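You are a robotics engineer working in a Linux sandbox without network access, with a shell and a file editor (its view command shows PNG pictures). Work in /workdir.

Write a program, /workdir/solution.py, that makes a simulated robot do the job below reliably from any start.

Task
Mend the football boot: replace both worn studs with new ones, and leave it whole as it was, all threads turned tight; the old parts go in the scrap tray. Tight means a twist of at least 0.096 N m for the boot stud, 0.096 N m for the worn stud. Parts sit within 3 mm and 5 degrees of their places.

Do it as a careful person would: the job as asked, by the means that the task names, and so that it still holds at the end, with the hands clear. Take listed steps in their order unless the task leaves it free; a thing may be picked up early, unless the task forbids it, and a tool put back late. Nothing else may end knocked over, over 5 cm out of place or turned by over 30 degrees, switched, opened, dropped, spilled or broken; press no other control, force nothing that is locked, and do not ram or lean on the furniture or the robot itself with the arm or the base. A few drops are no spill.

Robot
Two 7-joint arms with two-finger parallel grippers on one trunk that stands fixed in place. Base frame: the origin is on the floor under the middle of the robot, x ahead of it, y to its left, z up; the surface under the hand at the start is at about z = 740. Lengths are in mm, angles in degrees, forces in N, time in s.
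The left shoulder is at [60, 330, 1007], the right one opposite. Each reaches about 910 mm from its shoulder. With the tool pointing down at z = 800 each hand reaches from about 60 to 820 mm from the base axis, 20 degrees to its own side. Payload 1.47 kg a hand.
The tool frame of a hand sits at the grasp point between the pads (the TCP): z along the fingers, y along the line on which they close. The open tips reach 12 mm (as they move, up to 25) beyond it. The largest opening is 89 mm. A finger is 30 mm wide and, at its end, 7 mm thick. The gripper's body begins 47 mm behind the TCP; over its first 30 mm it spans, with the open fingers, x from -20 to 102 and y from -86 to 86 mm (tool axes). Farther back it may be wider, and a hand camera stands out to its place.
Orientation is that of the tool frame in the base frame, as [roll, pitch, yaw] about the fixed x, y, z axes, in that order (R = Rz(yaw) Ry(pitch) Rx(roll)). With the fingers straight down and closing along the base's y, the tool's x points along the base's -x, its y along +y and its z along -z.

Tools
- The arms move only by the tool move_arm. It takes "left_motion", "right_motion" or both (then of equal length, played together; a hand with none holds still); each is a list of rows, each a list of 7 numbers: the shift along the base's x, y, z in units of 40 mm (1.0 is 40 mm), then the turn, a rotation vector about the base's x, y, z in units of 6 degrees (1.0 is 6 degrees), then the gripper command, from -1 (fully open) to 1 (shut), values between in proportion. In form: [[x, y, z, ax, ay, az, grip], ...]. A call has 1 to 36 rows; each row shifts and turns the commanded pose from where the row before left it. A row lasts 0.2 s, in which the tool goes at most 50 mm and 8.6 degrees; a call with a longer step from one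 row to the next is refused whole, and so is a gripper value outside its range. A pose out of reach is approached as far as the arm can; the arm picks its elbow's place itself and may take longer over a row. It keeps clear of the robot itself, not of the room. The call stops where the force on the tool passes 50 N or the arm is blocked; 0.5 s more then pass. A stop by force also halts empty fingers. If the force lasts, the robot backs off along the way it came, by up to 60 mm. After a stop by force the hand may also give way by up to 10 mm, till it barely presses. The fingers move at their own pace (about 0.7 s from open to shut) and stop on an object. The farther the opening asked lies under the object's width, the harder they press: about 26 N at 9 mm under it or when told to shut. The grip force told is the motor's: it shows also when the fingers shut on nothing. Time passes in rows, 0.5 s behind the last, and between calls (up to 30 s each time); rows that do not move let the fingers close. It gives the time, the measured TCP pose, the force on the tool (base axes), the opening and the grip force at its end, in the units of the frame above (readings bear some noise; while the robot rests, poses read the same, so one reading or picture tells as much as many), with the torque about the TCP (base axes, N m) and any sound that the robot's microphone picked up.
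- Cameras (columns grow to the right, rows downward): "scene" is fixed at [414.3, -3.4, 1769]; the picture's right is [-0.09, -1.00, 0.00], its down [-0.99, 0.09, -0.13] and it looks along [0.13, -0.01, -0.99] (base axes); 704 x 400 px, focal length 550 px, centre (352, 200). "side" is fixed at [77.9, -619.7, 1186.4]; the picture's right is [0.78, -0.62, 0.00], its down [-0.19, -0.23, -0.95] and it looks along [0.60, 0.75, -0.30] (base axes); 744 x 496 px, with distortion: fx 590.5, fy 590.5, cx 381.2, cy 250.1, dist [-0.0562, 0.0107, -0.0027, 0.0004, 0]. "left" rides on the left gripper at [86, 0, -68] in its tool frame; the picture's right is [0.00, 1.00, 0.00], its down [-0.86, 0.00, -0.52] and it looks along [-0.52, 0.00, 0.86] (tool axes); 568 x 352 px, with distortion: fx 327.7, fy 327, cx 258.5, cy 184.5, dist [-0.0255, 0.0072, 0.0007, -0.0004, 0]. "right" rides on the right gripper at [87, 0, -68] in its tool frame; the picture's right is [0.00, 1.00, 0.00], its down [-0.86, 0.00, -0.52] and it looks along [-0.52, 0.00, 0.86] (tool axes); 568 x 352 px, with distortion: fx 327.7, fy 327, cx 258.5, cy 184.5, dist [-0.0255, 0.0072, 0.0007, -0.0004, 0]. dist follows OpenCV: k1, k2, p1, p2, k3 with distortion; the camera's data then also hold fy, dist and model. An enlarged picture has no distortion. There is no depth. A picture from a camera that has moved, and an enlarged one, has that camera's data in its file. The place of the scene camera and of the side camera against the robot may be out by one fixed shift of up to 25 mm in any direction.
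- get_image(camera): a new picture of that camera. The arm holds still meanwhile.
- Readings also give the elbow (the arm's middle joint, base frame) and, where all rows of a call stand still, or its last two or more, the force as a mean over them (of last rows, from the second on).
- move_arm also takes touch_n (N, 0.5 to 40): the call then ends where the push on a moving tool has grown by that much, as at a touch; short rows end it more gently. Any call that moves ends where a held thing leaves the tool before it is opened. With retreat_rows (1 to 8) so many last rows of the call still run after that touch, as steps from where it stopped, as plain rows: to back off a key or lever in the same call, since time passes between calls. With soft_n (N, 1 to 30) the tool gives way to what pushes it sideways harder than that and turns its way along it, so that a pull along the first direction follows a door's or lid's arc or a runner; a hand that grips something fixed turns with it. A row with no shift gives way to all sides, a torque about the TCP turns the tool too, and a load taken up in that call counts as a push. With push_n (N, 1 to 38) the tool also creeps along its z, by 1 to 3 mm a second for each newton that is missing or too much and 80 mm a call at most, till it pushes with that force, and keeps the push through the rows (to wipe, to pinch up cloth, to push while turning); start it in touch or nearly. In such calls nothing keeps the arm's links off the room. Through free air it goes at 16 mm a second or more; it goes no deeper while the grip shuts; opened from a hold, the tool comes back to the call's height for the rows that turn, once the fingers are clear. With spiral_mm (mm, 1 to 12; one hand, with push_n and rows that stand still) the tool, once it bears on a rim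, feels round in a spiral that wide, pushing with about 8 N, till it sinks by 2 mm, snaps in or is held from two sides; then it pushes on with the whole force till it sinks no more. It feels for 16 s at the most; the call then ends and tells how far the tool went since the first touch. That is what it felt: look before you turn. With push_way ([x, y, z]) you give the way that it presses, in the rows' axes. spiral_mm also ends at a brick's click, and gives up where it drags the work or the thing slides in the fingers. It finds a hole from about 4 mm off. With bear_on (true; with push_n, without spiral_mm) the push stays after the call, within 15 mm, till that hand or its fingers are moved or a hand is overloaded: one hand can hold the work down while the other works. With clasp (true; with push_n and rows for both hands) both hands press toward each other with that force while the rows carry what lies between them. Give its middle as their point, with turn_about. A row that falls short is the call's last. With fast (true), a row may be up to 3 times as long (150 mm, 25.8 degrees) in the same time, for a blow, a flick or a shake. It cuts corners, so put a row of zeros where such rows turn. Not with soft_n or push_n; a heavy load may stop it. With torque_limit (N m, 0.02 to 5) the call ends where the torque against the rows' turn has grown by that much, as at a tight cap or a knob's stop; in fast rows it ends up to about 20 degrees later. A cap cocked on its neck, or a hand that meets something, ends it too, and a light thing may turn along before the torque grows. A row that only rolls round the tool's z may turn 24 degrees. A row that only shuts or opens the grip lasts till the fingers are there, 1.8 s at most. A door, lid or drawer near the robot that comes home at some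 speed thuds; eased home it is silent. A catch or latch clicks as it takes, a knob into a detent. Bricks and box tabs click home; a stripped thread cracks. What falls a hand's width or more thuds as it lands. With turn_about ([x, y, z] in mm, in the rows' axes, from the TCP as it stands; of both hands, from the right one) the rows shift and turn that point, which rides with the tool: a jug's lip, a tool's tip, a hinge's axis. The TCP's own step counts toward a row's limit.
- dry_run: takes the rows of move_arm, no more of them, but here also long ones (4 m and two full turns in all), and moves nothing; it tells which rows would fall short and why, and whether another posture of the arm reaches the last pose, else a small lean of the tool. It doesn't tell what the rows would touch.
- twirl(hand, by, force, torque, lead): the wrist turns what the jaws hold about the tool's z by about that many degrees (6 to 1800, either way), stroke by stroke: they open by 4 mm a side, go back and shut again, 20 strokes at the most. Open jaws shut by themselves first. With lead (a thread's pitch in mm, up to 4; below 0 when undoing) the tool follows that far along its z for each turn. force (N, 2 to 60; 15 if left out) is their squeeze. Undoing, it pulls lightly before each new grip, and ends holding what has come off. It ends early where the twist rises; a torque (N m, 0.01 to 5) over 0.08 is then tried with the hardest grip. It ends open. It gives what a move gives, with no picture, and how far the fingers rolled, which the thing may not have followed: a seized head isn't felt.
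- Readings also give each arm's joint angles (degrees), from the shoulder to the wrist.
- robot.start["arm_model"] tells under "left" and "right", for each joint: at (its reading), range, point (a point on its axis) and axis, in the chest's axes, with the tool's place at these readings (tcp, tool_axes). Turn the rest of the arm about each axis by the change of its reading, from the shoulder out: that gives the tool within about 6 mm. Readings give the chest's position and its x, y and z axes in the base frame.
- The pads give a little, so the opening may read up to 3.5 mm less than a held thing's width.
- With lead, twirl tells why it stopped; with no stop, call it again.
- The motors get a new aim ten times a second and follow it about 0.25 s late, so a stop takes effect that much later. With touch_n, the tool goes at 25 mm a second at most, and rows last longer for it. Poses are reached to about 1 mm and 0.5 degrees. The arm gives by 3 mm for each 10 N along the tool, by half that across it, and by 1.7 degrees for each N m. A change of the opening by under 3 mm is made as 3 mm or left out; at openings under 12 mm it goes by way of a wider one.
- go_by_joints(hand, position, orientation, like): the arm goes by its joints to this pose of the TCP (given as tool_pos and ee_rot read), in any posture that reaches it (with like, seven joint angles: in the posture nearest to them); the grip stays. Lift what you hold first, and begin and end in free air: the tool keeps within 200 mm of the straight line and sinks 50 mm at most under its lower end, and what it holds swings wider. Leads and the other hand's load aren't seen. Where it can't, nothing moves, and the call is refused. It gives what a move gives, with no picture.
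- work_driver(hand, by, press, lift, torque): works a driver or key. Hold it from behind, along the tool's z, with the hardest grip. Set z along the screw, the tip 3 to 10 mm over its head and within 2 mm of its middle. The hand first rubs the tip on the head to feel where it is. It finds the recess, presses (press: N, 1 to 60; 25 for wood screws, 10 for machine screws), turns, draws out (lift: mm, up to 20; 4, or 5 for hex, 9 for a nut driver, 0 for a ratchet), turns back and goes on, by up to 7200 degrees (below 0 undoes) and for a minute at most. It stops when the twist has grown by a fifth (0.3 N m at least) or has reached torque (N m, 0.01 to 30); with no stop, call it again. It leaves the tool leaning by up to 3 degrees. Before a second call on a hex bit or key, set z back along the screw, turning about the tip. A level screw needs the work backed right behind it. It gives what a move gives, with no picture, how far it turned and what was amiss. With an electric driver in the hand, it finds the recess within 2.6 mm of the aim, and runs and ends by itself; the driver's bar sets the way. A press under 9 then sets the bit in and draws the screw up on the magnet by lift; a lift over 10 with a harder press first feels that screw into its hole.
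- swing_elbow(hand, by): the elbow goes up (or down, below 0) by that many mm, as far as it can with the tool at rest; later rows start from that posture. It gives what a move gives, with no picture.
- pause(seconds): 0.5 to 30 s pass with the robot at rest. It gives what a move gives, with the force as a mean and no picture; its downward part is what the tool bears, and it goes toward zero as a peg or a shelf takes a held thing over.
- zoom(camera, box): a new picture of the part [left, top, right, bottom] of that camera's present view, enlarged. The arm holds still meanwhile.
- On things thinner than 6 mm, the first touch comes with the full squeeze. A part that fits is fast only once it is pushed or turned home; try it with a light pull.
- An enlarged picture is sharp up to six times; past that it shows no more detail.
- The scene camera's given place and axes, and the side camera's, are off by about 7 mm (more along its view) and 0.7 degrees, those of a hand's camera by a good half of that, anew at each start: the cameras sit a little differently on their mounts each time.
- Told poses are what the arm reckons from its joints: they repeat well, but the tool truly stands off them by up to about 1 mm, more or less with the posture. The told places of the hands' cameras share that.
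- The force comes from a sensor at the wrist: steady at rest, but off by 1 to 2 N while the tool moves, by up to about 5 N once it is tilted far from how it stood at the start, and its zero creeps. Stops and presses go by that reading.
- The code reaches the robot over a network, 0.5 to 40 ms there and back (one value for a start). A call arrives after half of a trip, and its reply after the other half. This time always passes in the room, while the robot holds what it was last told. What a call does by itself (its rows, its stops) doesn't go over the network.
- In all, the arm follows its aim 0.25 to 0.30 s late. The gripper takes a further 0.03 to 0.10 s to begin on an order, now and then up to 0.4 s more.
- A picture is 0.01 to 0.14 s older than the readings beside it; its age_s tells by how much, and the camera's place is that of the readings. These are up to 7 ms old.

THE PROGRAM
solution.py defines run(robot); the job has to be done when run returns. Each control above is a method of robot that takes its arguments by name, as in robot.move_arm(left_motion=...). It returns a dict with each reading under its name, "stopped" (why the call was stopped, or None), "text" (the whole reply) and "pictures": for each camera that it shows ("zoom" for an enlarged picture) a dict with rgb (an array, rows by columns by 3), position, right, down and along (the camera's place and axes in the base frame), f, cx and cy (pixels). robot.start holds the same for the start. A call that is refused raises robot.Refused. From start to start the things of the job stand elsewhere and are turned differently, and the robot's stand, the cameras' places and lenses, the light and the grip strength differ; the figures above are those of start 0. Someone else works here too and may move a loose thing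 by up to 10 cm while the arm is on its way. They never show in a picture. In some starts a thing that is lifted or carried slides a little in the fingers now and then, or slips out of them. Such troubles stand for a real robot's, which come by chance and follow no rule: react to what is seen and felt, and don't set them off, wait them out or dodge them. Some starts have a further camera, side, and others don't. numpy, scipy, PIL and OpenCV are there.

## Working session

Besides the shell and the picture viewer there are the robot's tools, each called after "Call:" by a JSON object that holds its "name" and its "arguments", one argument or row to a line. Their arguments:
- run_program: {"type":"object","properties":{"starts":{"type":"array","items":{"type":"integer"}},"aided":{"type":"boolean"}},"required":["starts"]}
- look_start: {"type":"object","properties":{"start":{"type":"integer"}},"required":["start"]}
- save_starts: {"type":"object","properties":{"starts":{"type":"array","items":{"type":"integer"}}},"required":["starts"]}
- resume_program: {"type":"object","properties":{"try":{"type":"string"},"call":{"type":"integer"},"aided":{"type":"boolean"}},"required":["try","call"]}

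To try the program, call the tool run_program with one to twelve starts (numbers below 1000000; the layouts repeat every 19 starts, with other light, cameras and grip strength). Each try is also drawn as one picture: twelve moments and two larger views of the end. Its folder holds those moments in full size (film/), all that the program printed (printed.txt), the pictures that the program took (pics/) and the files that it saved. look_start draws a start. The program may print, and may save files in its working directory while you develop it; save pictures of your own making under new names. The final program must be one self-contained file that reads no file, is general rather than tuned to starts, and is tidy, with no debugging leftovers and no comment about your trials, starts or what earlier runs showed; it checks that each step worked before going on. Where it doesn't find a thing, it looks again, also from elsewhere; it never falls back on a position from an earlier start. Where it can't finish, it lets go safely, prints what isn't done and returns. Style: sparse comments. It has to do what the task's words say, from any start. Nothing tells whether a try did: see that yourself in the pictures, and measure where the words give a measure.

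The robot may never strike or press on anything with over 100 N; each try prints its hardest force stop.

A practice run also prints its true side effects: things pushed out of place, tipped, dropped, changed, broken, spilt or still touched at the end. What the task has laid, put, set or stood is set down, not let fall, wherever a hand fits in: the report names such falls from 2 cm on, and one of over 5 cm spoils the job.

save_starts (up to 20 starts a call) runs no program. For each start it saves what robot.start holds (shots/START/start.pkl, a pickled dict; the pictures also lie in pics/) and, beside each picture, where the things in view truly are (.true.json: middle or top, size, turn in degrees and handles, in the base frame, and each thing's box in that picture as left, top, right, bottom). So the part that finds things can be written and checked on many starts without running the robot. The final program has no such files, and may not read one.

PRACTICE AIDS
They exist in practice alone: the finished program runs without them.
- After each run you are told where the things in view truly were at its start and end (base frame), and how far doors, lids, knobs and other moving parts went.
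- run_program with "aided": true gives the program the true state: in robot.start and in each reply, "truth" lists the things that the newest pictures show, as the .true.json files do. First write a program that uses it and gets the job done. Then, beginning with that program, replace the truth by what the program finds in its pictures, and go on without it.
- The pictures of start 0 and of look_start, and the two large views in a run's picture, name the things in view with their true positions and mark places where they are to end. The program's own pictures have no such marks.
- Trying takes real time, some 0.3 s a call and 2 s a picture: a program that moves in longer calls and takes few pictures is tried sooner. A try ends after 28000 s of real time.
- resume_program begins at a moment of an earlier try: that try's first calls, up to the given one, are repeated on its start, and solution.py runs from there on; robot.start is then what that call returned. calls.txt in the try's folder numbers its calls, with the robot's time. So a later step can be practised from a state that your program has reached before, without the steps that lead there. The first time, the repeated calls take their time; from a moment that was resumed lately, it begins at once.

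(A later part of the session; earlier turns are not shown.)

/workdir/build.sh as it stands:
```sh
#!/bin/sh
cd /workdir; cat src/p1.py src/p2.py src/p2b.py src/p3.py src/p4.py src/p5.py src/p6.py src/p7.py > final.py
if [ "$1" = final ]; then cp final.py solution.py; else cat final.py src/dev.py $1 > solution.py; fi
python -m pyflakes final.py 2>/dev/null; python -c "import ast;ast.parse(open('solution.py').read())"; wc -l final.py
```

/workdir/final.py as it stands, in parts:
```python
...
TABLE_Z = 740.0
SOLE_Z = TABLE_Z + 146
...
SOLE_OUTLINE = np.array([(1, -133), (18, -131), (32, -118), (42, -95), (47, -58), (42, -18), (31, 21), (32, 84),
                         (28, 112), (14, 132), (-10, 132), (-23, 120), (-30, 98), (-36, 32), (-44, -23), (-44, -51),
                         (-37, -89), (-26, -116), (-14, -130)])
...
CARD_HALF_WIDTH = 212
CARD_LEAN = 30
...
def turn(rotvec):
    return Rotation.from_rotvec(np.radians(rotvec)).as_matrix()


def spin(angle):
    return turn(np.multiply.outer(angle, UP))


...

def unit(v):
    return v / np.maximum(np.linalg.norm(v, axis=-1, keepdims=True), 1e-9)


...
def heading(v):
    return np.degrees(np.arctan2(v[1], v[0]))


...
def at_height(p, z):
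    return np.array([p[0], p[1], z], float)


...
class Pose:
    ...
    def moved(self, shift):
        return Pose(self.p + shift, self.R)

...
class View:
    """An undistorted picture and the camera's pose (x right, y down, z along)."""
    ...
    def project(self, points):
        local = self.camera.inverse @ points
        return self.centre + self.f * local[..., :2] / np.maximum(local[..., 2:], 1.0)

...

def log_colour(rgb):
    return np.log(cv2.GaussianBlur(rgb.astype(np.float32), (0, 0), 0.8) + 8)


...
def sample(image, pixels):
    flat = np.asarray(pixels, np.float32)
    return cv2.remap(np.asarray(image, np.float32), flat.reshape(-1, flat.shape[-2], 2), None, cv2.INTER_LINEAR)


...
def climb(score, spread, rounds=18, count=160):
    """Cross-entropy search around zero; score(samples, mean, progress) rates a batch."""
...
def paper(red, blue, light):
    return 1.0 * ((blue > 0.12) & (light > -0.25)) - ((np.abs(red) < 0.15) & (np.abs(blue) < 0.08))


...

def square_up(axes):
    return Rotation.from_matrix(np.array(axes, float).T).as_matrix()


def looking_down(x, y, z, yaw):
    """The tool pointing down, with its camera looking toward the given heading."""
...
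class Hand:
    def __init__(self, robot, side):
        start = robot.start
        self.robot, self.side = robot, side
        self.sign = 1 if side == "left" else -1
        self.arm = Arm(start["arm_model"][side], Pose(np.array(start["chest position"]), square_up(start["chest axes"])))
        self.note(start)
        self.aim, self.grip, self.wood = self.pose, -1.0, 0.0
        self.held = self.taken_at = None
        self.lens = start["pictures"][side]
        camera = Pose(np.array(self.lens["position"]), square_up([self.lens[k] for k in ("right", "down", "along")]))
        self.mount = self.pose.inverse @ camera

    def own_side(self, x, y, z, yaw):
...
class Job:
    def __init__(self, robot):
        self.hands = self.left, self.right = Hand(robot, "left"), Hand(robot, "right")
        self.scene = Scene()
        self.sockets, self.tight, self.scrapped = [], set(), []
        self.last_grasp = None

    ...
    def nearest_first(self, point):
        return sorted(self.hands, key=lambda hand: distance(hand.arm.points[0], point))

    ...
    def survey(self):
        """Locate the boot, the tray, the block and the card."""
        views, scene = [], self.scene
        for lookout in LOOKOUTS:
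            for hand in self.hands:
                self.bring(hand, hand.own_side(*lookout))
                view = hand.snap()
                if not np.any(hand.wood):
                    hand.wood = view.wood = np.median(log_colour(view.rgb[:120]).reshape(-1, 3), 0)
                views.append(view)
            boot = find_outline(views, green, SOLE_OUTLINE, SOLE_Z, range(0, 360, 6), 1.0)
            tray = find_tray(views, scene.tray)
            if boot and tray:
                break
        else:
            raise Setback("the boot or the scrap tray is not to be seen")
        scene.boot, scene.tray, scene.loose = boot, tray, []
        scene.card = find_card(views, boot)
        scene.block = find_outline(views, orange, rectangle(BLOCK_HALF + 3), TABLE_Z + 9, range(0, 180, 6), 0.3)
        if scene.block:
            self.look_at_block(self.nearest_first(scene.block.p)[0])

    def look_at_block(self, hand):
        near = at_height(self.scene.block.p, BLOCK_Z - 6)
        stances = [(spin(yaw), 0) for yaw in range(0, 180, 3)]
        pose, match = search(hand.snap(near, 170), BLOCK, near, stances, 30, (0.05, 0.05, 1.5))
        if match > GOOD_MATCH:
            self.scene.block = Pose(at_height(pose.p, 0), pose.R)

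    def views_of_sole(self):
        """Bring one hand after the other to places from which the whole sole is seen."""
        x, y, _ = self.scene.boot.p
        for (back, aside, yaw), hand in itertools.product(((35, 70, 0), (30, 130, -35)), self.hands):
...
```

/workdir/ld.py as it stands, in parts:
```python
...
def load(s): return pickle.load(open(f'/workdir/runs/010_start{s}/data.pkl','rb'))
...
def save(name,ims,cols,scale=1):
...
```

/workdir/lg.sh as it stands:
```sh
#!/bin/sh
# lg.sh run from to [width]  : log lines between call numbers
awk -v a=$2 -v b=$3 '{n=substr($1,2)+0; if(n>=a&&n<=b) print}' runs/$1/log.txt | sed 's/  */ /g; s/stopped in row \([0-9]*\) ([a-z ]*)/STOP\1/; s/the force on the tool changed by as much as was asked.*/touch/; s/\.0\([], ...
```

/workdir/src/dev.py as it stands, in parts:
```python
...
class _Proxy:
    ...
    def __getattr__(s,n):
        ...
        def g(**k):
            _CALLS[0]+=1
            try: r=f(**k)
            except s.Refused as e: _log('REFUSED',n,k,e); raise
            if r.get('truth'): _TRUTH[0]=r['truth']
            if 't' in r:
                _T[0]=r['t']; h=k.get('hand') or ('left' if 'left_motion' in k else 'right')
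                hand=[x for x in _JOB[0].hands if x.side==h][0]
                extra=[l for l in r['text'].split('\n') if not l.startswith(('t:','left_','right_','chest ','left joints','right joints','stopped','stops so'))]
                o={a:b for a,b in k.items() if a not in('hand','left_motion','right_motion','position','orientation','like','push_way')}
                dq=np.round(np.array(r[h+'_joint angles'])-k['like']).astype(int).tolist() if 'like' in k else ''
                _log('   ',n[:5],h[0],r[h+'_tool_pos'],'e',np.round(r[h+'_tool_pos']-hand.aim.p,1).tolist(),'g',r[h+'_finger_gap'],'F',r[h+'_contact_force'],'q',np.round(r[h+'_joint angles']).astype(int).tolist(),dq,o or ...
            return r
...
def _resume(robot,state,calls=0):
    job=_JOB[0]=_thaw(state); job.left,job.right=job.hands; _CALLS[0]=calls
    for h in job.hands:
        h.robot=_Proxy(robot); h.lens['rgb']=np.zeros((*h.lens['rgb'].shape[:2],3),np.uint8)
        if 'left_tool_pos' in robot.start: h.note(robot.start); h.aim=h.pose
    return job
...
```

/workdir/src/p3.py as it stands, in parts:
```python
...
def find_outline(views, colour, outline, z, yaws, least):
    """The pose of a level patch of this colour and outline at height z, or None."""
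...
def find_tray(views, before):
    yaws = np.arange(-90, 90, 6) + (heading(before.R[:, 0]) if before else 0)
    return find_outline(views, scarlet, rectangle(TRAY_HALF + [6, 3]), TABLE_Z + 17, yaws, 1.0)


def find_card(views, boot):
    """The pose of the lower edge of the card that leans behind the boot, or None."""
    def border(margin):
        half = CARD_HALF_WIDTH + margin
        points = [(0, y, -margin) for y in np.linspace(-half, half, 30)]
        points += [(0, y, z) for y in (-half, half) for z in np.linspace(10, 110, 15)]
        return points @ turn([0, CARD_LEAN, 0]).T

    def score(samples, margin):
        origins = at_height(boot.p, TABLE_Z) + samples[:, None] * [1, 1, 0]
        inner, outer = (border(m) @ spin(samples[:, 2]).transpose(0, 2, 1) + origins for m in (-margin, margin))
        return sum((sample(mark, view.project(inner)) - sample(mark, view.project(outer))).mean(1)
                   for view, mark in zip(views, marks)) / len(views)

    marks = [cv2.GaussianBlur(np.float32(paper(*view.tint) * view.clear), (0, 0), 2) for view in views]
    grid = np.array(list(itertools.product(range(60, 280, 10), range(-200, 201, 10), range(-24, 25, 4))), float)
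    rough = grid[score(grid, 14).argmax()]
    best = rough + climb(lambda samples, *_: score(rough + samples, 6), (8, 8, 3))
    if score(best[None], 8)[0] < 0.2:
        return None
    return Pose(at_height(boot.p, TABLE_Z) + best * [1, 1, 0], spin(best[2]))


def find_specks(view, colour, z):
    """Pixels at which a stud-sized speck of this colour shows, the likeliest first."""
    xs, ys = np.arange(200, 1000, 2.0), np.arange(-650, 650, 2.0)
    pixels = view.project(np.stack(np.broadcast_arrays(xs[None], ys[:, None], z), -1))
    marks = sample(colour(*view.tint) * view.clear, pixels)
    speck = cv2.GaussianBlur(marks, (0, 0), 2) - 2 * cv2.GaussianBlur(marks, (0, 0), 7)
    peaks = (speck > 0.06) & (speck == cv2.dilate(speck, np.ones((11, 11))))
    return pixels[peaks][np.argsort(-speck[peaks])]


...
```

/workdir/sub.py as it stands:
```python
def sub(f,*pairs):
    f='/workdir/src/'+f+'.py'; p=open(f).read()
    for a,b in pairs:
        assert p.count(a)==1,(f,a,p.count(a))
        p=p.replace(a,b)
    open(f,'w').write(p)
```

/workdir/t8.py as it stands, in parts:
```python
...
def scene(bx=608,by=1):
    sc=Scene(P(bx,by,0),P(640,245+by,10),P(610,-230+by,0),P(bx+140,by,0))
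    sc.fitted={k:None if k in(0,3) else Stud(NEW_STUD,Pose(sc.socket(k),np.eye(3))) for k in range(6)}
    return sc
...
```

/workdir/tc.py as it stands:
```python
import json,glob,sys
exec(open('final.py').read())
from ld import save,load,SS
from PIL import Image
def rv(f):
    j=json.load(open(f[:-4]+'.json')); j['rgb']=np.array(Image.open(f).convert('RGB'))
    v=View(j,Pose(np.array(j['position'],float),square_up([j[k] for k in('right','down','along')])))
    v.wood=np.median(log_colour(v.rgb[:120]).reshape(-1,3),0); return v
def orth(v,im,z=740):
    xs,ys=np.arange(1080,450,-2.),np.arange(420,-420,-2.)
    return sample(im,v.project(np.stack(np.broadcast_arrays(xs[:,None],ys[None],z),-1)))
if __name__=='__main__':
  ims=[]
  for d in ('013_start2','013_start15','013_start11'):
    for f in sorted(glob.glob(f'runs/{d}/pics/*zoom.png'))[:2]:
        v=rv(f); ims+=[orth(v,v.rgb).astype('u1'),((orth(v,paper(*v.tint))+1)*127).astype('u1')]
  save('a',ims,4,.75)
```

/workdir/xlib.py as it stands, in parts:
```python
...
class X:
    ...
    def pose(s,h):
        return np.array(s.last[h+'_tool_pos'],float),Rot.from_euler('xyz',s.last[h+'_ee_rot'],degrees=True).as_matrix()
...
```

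```bash
cd /workdir; ./lg.sh 017_start15 0 999 200 | sed 's/ q \[[^]]*\]//; s/move_ //' | grep -v "go_by"; cat runs/017_start15/printed.txt | tail
```

```text
[127 t0] > insert right 0
[128 t527] r [541.8,88.4,938.6] e [0.1,-0.7,0.7] g 19.5 F [-0.4,-0.8,0.2] 
[129 t527] search o001_socket (585.0 149.1 892.3|tilt 0.0 hd 131 x 0) m 0.66 near [587.5,147,892.4] 
[130 t529] r [520,176.4,938.1] e [0.2,-0,0.2] g 19.5 F [-0.5,-0.8,0.2] 
[131 t529] search o002_socket (584.8 150.2 892.0|tilt 0.0 hd -22 x 0) m 0.58 near [585,149.1,892.3] 
[131 t529] MOUTH [586.1 150. 890.8] near [587.5 147. 892.4]
[132 t529] grip o003_grip (-12.8 -0.0 18.4|tilt 89.4 hd 0 x -122) -> (-12.4 -0.0 18.4|tilt 89.0 hd 0 x -155) m 0.80 ['[0,-0.9,0.6]/1']
[133 t531] r [568.7,144.3,935.4] e [0.6,-1.1,-0.2] g 19.5 F [-0.3,-0.7,0.1] 
[134 t533] r [567.8,144.9,912.7] e [-0.3,-0.5,0.1] g 19.5 F [-0.3,-0.7,0.3] {'touch_n': 5} 
[135 t534] r [567.9,144.8,913.2] e [-0.2,-0.6,0.6] g 19.5 F [-0.3,-0.7,0.3] 
[136 t536] r [568,144.3,908.4] e [-0.1,-1.1,4.8] g 19.5 F [-0.1,-0.8,0.7] {'touch_n': 2.5} STOP6: touch
[137 t536] r [568,144.3,908.4] e [0,0,-0.8] g 19.5 F [-1.8,-2.4,-0.5] 
[138 t537] r [568,144.3,908.4] e [0,0,0] g 19.5 F [-2.5,-3.1,0.2] 
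[138 t537] PECK True tip-mouth [-0.1 -1.1 0.8]
[139 t538] r [568.6,145.1,908.6] e [0.6,0.8,0.2] g 32.0 F [-0.2,-0.6,0.4] 
[140 t540] r [569.6,146,938.6] e [1,0.9,0] g 32.0 F [-0.2,-0.8,0.2] 
[140 t540] > calibrate left
[141 t542] l [470.1,289.7,1090.1] e [-0.6,0.8,0] g 88.8 F [0.5,-0.2,-0.4] 
[142 t543] r [569.8,146.9,995.8] e [0.2,0.9,-0.2] g 32.0 F [-0.1,-0.8,0.2] 
[143 t547] r [497.9,126.7,996.4] e [0.9,-0.6,0.4] g 32.0 F [-0.2,-0.4,0.4] 
[145 t552] l [469.6,290.6,1090.2] e [-0.5,0.9,0.1] g 88.8 F [0.4,-0.2,-0.5] 
[147 t558] mount [ 84.1 2.4 -62.6] q 0.63
[148 t560] l [385,179.7,830] e [0,-0.3,0] g 29.5 F [0.4,-0.3,-0.3] 
[154 t569] search o004_block (611.3 -182.3 0.1|tilt 0.0 hd 178 x -0) m 0.84 near [610.9,-180.1,752] 
[154 t569] = survey boot 609 50 0 tray 598 287 20 block 611 -182 -0 card 719 100 -8
[156 t573] l [470.3,290.2,1090.1] e [0,-0.5,-0.2] g 29.5 F [0.5,-0.4,-0.3] 
[158 t575] search o005_new (633.2 27.9 892.4|tilt 1.9 hd -116 x 44) m 0.37 near [640,22,900.4] 
[158 t575] search o006_socket (639.6 22.6 892.9|tilt 0.0 hd 118 x 0) m 0.85 near [640,22,892.4] 
[159 t575] search o007_new (586.2 147.5 897.5|tilt 0.5 hd -115 x 14) m 0.84 near [587.5,147,900.4] ['[-0.2,0.6,-0]/0']
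[159 t575] search o008_socket (586.3 147.6 892.8|tilt 0.0 hd -7 x 0) m 0.44 near [587.5,147,892.4] 
[159 t575] > next_step
[159 t575] > move_over 0 3
[159 t575] plan left (586.2 147.5 922.0|tilt 180.0 hd 0 x -136) gap 29 cost 0.9 fits True grip (-0.0 0.0 24.5|tilt 179.5 hd -20 x -150) 1.4s
[159 t575] plan right (584.1 148.0 921.9|tilt 174.0 hd -16 x 164) gap 29 cost 1.1 fits True grip (0.4 0.0 24.5|tilt 174.1 hd -175 x 150) 1.3s
[159 t575] plan left (586.2 147.5 922.0|tilt 180.0 hd 0 x -136) gap 29 cost 0.9 fits True grip (-0.0 0.0 24.5|tilt 179.5 hd -20 x -150) 1.4s
[160 t580] l [574.6,119.9,1056] e [0.6,-0.1,0] g 29.5 F [0.2,-0.1,-0.1] 
[162 t582] search o009_new (586.4 148.2 897.5|tilt 0.7 hd -112 x 15) m 0.85 near [587.5,147,900.4] ['[-0.3,-0.2,0]/0']
[162 t582] search o010_socket (587.7 153.6 892.0|tilt 0.0 hd -15 x 0) m 0.33 near [587.5,147,892.4] 
[162 t582] plan left (586.3 148.2 922.0|tilt 180.0 hd 0 x -135) gap 29 cost 0.4 fits True grip (-0.0 0.0 24.5|tilt 179.3 hd -23 x -150) 0.7s
[163 t584] l [585.8,147.5,956.7] e [-0.4,0,-0.3] g 29.5 F [0.3,-0.3,-0.3] 
[164 t584] l [586.7,148.4,944.2] e [0.4,0.2,0.2] g 29.5 F [0.4,0,0] 
[165 t586] l [586.6,148.4,921.7] e [0.3,0.2,-0.3] g 29.5 F [0.2,-0.2,-0.2] {'touch_n': 6} 
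[166 t587] l [586.6,148.4,921.7] e [0.3,0.2,-0.3] g 17.2 F [0.4,-0.5,-0.3] 
[167 t589] l [587,147.9,931.6] e [0.4,-0.5,-0.1] g 17.2 F [0.3,-0.2,-0.1] {'touch_n': 14} 
[168 t590] l [586.8,147.8,956.2] e [-0.2,-0.1,-0.4] g 17.2 F [0.2,-0.5,-0.4] 
[169 t590] grip o011_grip (0.2 0.0 24.2|tilt 179.2 hd -26 x -150) -> (-0.2 -0.2 25.2|tilt 178.2 hd 34 x -148) m 0.67 ['[0.1,0.2,0.5]/0']
[169 t590] > insert left 3
[171 t592] search o012_socket (638.7 23.5 892.9|tilt 0.0 hd 106 x 0) m 0.86 near [640,22,892.4] 
[173 t594] search o013_socket (639.3 22.8 892.8|tilt 0.0 hd -118 x 0) m 0.85 near [638.7,23.5,892.9] 
[173 t594] MOUTH [639.6 23.8 891.5] near [640. 22. 892.4]
[174 t594] grip o014_grip (-0.2 -0.2 25.2|tilt 178.2 hd 34 x -148) -> (0.4 -0.2 24.7|tilt 178.3 hd 42 x -148) m 0.64 ['[-0.1,0.9,-0.1]/1']
[175 t597] l [640.2,23.7,948.9] e [-0.2,-0.5,-0.1] g 16.8 F [0.5,-0.5,-0.4] 
[176 t598] l [640.5,23.6,925.4] e [0.1,-0.6,-0.6] g 16.8 F [0.4,-0.1,-0.2] {'touch_n': 5} 
[177 t600] l [640.5,23.6,925.7] e [0.1,-0.6,-0.3] g 16.8 F [0.4,-0.1,-0.2] 
[178 t601] l [639.9,23.6,922] e [-0.5,-0.6,5] g 17.2 F [0.2,-0.2,0] {'touch_n': 2.5} STOP5: touch
[179 t602] l [639.9,23.6,922] e [0,0,-0.8] g 17.2 F [1,-0.4,-1.6] 
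[180 t603] l [639.9,23.6,922] e [0,0,0] g 17.2 F [0.4,0,-0.6] 
[180 t603] PECK True tip-mouth [-0.5 -0.7 1. ]
[181 t604] l [639.9,23.5,922.1] e [0,-0.1,0.1] g 30.0 F [0.5,-0.2,0.1] 
[182 t605] l [640.5,23.7,952.1] e [0.6,0.2,0] g 30.0 F [0.2,-0.2,-0.3] 
[186 t610] r [470.4,-289.3,1089.9] e [0.3,-0.2,0] g 32.0 F [-0.1,-0.2,0.5] 
[189 t612] search o015_block (611.4 -181.8 0.2|tilt 0.0 hd 178 x -0) m 0.85 near [611.9,-180.1,752] 
[189 t612] = survey boot 609 50 0 tray 598 287 20 block 611 -182 -0 card 670 126 -23
[191 t616] r [470.5,-288.4,1090.1] e [0.5,1.6,0.1] g 32.0 F [-0.1,-0.2,0.4] 
[192 t617] r [469.6,-289.7,1089.7] e [-0.4,0.3,-0.3] g 32.0 F [-0.1,-0.1,0.1] 
[194 t619] search o016_new (640.0 23.1 897.6|tilt 1.5 hd 170 x 17) m 0.81 near [640,22,900.4] ['[-0.8,-0.1,-0.1]/0']
[194 t619] search o017_socket (644.1 20.3 892.5|tilt 0.0 hd 22 x 0) m 0.38 near [640,22,892.4] 
[195 t619] search o018_new (580.6 149.6 892.4|tilt 0.9 hd 71 x 14) m 0.42 near [587.5,147,900.4] 
[195 t619] search o019_socket (587.1 147.3 893.1|tilt 0.0 hd 171 x 0) m 0.85 near [587.5,147,892.4] 
[196 t620] l [574.2,119.4,1055.6] e [0.2,-0.6,-0.4] g 30.0 F [0.3,-0.4,-0.2] 
[198 t622] search o020_new (577.8 23.6 892.8|tilt 2.2 hd -144 x 0) m 0.83 near [578,22,900.4] ['[-0.6,-0.4,-0.3]/0']
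[198 t622] search o021_socket (577.6 27.0 892.2|tilt 0.0 hd -176 x -0) m 0.37 near [578,22,892.4] 
[199 t624] l [578,21.7,954.5] e [0,-0.3,-0.1] g 30.0 F [0.5,-0.2,-0.4] 
[200 t625] l [577.8,24.2,941.7] e [0,0.6,-0.3] g 30.0 F [0.4,-0.5,-0.2] 
[201 t626] l [577.8,24.2,920.1] e [0,0.6,0.1] g 30.0 F [0.3,-0.1,-0.1] {'touch_n': 6} 
[202 t638] twirl l [578,23.9,920.1] e [0.2,0.3,0.1] g 26.0 F [0.3,-0.2,-0.1] {'by': 60,'lead': 0.8,'torque': 0.1} the twist at the wrist rose to the torque asked for fingers r
```

```bash
cd /workdir && ./lg.sh 017_start15 202 202 400 | cut -c150-; grep -h -o '{"name": "boot stud leaflet"[^}]*}' -r shots | sort -u | head; cat > tc3.py <<'E'
exec(open('tc.py').read().split("if __name__")[0])
ims=[]
fs=sorted(glob.glob('runs/017_start15/pics/*zoom.png'))
for f in fs:
    j=json.load(open(f[:-4]+'.json'))
    if j['f']<400 and j['position'][2]>1140:
        v=rv(f); ims+=[v.rgb,np.dstack([((paper(*v.tint)+1)*127).astype('u1')]*3)]
save('a',ims[:4],2,1)
E
python tc3.py
```

```text
at the wrist rose to the torque asked for fingers rolled: 1.0 / strokes: 2
```

View /workdir/v/a.png

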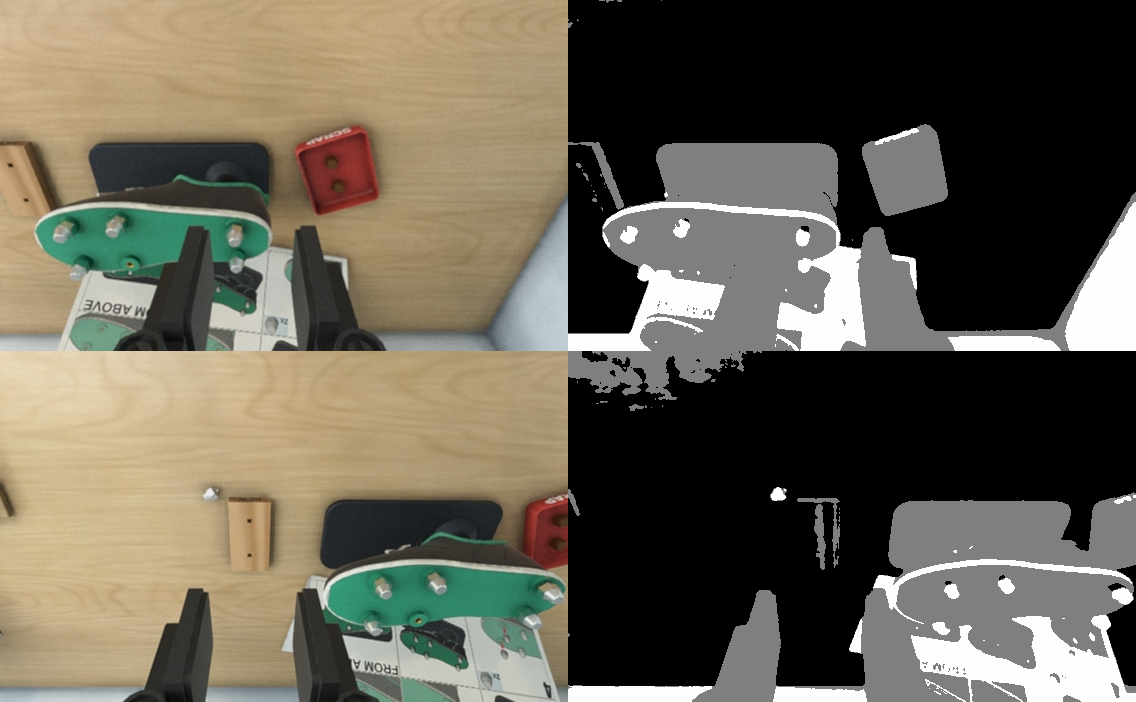

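```bash
cd /workdir && python - <<'E'
from sub import sub
p=open('src/p3.py').read()
a=p.index('def find_card'); b=p.index('def find_specks')
p=p[:a]+'''def find_boot(views):
    return find_outline(views, green, SOLE_OUTLINE, SOLE_Z, range(0, 360, 6), 1.0)


def find_card(view, boot):
    """The pose of the lower edge of the card that leans behind the boot, or None."""
    def border(margin):
        half = CARD_HALF_WIDTH + margin
        points = [(0, y, -margin) for y in np.linspace(-half, half, 30)]
        points += [(0, y, z) for y in (-half, half) for z in np.linspace(10, 130, 15)]
        return points @ turn([0, CARD_LEAN, 0]).T

    def score(samples, margin):
        origins = at_height(boot.p, TABLE_Z) + samples[:, None] * [1, 1, 0]
        inner, outer = (border(m) @ spin(samples[:, 2]).transpose(0, 2, 1) + origins for m in (-margin, margin))
        return (sample(mark, view.project(inner)) - sample(mark, view.project(outer))).mean(1)

    mark = cv2.GaussianBlur(np.float32(paper(*view.tint)), (0, 0), 1)
    grid = np.array(list(itertools.product(range(80, 280, 10), range(-200, 201, 10), range(-24, 25, 4))), float)
    rough = grid[score(grid, 14).argmax()]
    best = rough + climb(lambda samples, *_: score(rough + samples, 6), (8, 8, 3))
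    if score(best[None], 8)[0] < 0.6:
        return None
    return Pose(at_height(boot.p, TABLE_Z) + best * [1, 1, 0], spin(best[2]))


'''+p[b:]
open('src/p3.py','w').write(p)
sub('p2',('''def log_colour(rgb):''','''def camera_of(picture):
    return Pose(np.array(picture["position"], float), square_up([picture[k] for k in ("right", "down", "along")]))


def wood_colour(rgb):
    return np.median(log_colour(rgb).reshape(-1, 3), 0)


def log_colour(rgb):'''))
sub('p5',('''def square_up(axes):
    return Rotation.from_matrix(np.array(axes, float).T).as_matrix()


''',''),
("""        camera = Pose(np.array(self.lens["position"]), square_up([self.lens[k] for k in ("right", "down", "along")]))
        self.mount = self.pose.inverse @ camera
""","""        self.mount = self.pose.inverse @ camera_of(self.lens)
"""))
sub('p1',('''def unit(v):''','''def square_up(axes):
    return Rotation.from_matrix(np.array(axes, float).T).as_matrix()


def unit(v):'''))
sub('p7',("np.median(log_colour(view.rgb[:120]).reshape(-1, 3), 0)","wood_colour(view.rgb[:120])"),
("""            boot = find_outline(views, green, SOLE_OUTLINE, SOLE_Z, range(0, 360, 6), 1.0)
            tray = find_tray(views, scene.tray)
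""","""            boot, tray = find_boot(views), find_tray(views, scene.tray)
"""),
("        scene.card = find_card(views, boot)\n",""),
("""            self.look_at_block(self.nearest_first(scene.block.p)[0])
""","""            self.look_at_block(self.nearest_first(scene.block.p)[0])
        self.look_at_card()

    def look_at_card(self):
        \"\"\"The boot hides the card from the hands' cameras, so it is placed against the boot as seen from overhead.\"\"\"
        picture = self.robot.get_image(camera="scene")["pictures"]["scene"]
        view = View(picture, camera_of(picture), wood_colour(picture["rgb"][80:320, 120:580]))
        boot = find_boot([view])
        card = boot and find_card(view, boot)
        if card:
            self.scene.card = card.moved(self.scene.boot.p - boot.p)
"""),
("        self.hands = self.left","        self.robot = robot\n        self.hands = self.left"))
sub('dev',("job.left,job.right=job.hands;","job.left,job.right=job.hands; job.robot=_Proxy(robot);"),
("if 't' in r:\n","if 't' in r and n!='get_image':\n"))
E
./build.sh; cat > tc3.py <<'E'
exec(open('tc.py').read().split("if __name__")[0])
ims=[]
for s in range(19):
    v=rv(f'shots/{s}/pics/000_scene.png'); v.wood=wood_colour(v.rgb[80:320,120:580])
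    b=find_boot([v]); c=b and find_card(v,b)
    print(s,v.rgb.shape,v.camera.p.round(),b and b.p.round(),c and ((c.p-b.p).round(),round(heading(c.R[:,0]))))
    im=v.rgb.copy()
    if c: cv2.polylines(im,[v.project(c@(np.array([(0,-212,150),(0,-212,0),(0,212,0),(0,212,150)])@turn([0,30,0]).T)).astype(np.int32)],False,(255,0,255),2)
    ims.append(im[:260,100:620])
save('a',ims,5,.5)
E
python tc3.py
```

```text
1436 final.py
0 (400, 704, 3) [ 414.   -3. 1769.] [625.   9.   0.] (array([133., -53., 740.]), -5)
1 (400, 704, 3) [ 340.  131. 1698.] [650. -51.   0.] (array([116.,  89., 740.]), -5)
2 (400, 704, 3) [ 357.   91. 1717.] [613.   8.   0.] (array([150., -40., 740.]), -7)
3 (400, 704, 3) [ 416.    4. 1738.] [653.   2.   0.] (array([151.,  92., 740.]), -1)
4 (400, 704, 3) [ 282.   32. 1719.] [614.  22.   0.] (array([ 132., -110.,  740.]), -1)
5 (400, 704, 3) [ 469.  105. 1790.] [672. -37.   0.] (array([132., -79., 740.]), -2)
6 (400, 704, 3) [ 360.  114. 1751.] [685.  48.   0.] (array([128.,  29., 740.]), 4)
7 (400, 704, 3) [ 272.  230. 1708.] [656.  41.   0.] (array([116., -89., 740.]), -3)
8 (400, 704, 3) [ 325.  176. 1738.] [636.  57.   0.] (array([ 122., -117.,  740.]), -3)
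9 (400, 704, 3) [ 462.   52. 1771.] [607.   8.   0.] (array([164., 106., 740.]), -6)
10 (400, 704, 3) [ 308.   95. 1736.] [607.  -9.   0.] (array([111.,  44., 740.]), 8)
11 (400, 704, 3) [ 400. -123. 1709.] [664. -44.   0.] (array([162.,  56., 740.]), -3)
12 (400, 704, 3) [ 364.   35. 1742.] [604. -36.   0.] (array([179., 113., 740.]), -1)
13 (400, 704, 3) [ 317.   47. 1751.] [602. -56.   0.] (array([146., 117., 740.]), -8)
14 (400, 704, 3) [ 346.  159. 1760.] [610.  63.   0.] (array([157., 129., 740.]), -4)
15 (400, 704, 3) [ 397.  205. 1762.] [614.  59.   0.] (array([124.,  76., 740.]), -12)
16 (400, 704, 3) [ 273.   50. 1733.] [613.   4.   0.] (array([130., 120., 740.]), -4)
17 (400, 704, 3) [ 353.  268. 1702.] [597.  18.   0.] (array([153.,  10., 740.]), 0)
18 (400, 704, 3) [ 363.  -95. 1760.] [ 667. -126.    0.] (array([136., -94., 740.]), 3)
```

View /workdir/v/a.png

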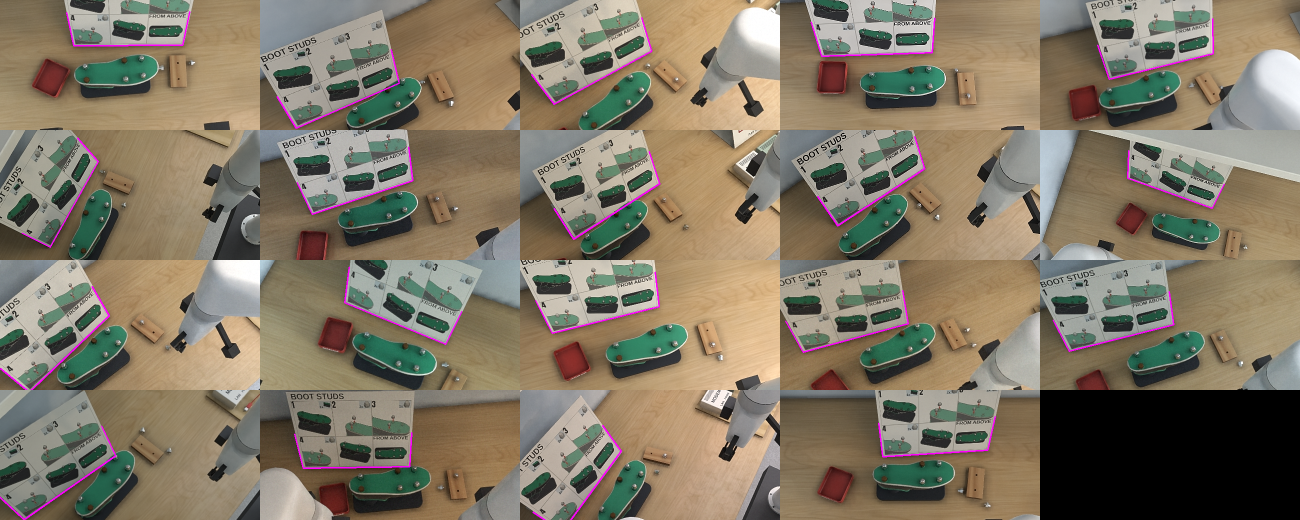

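```bash
cd /workdir; ./build.sh
```

```text
1436 final.py
```

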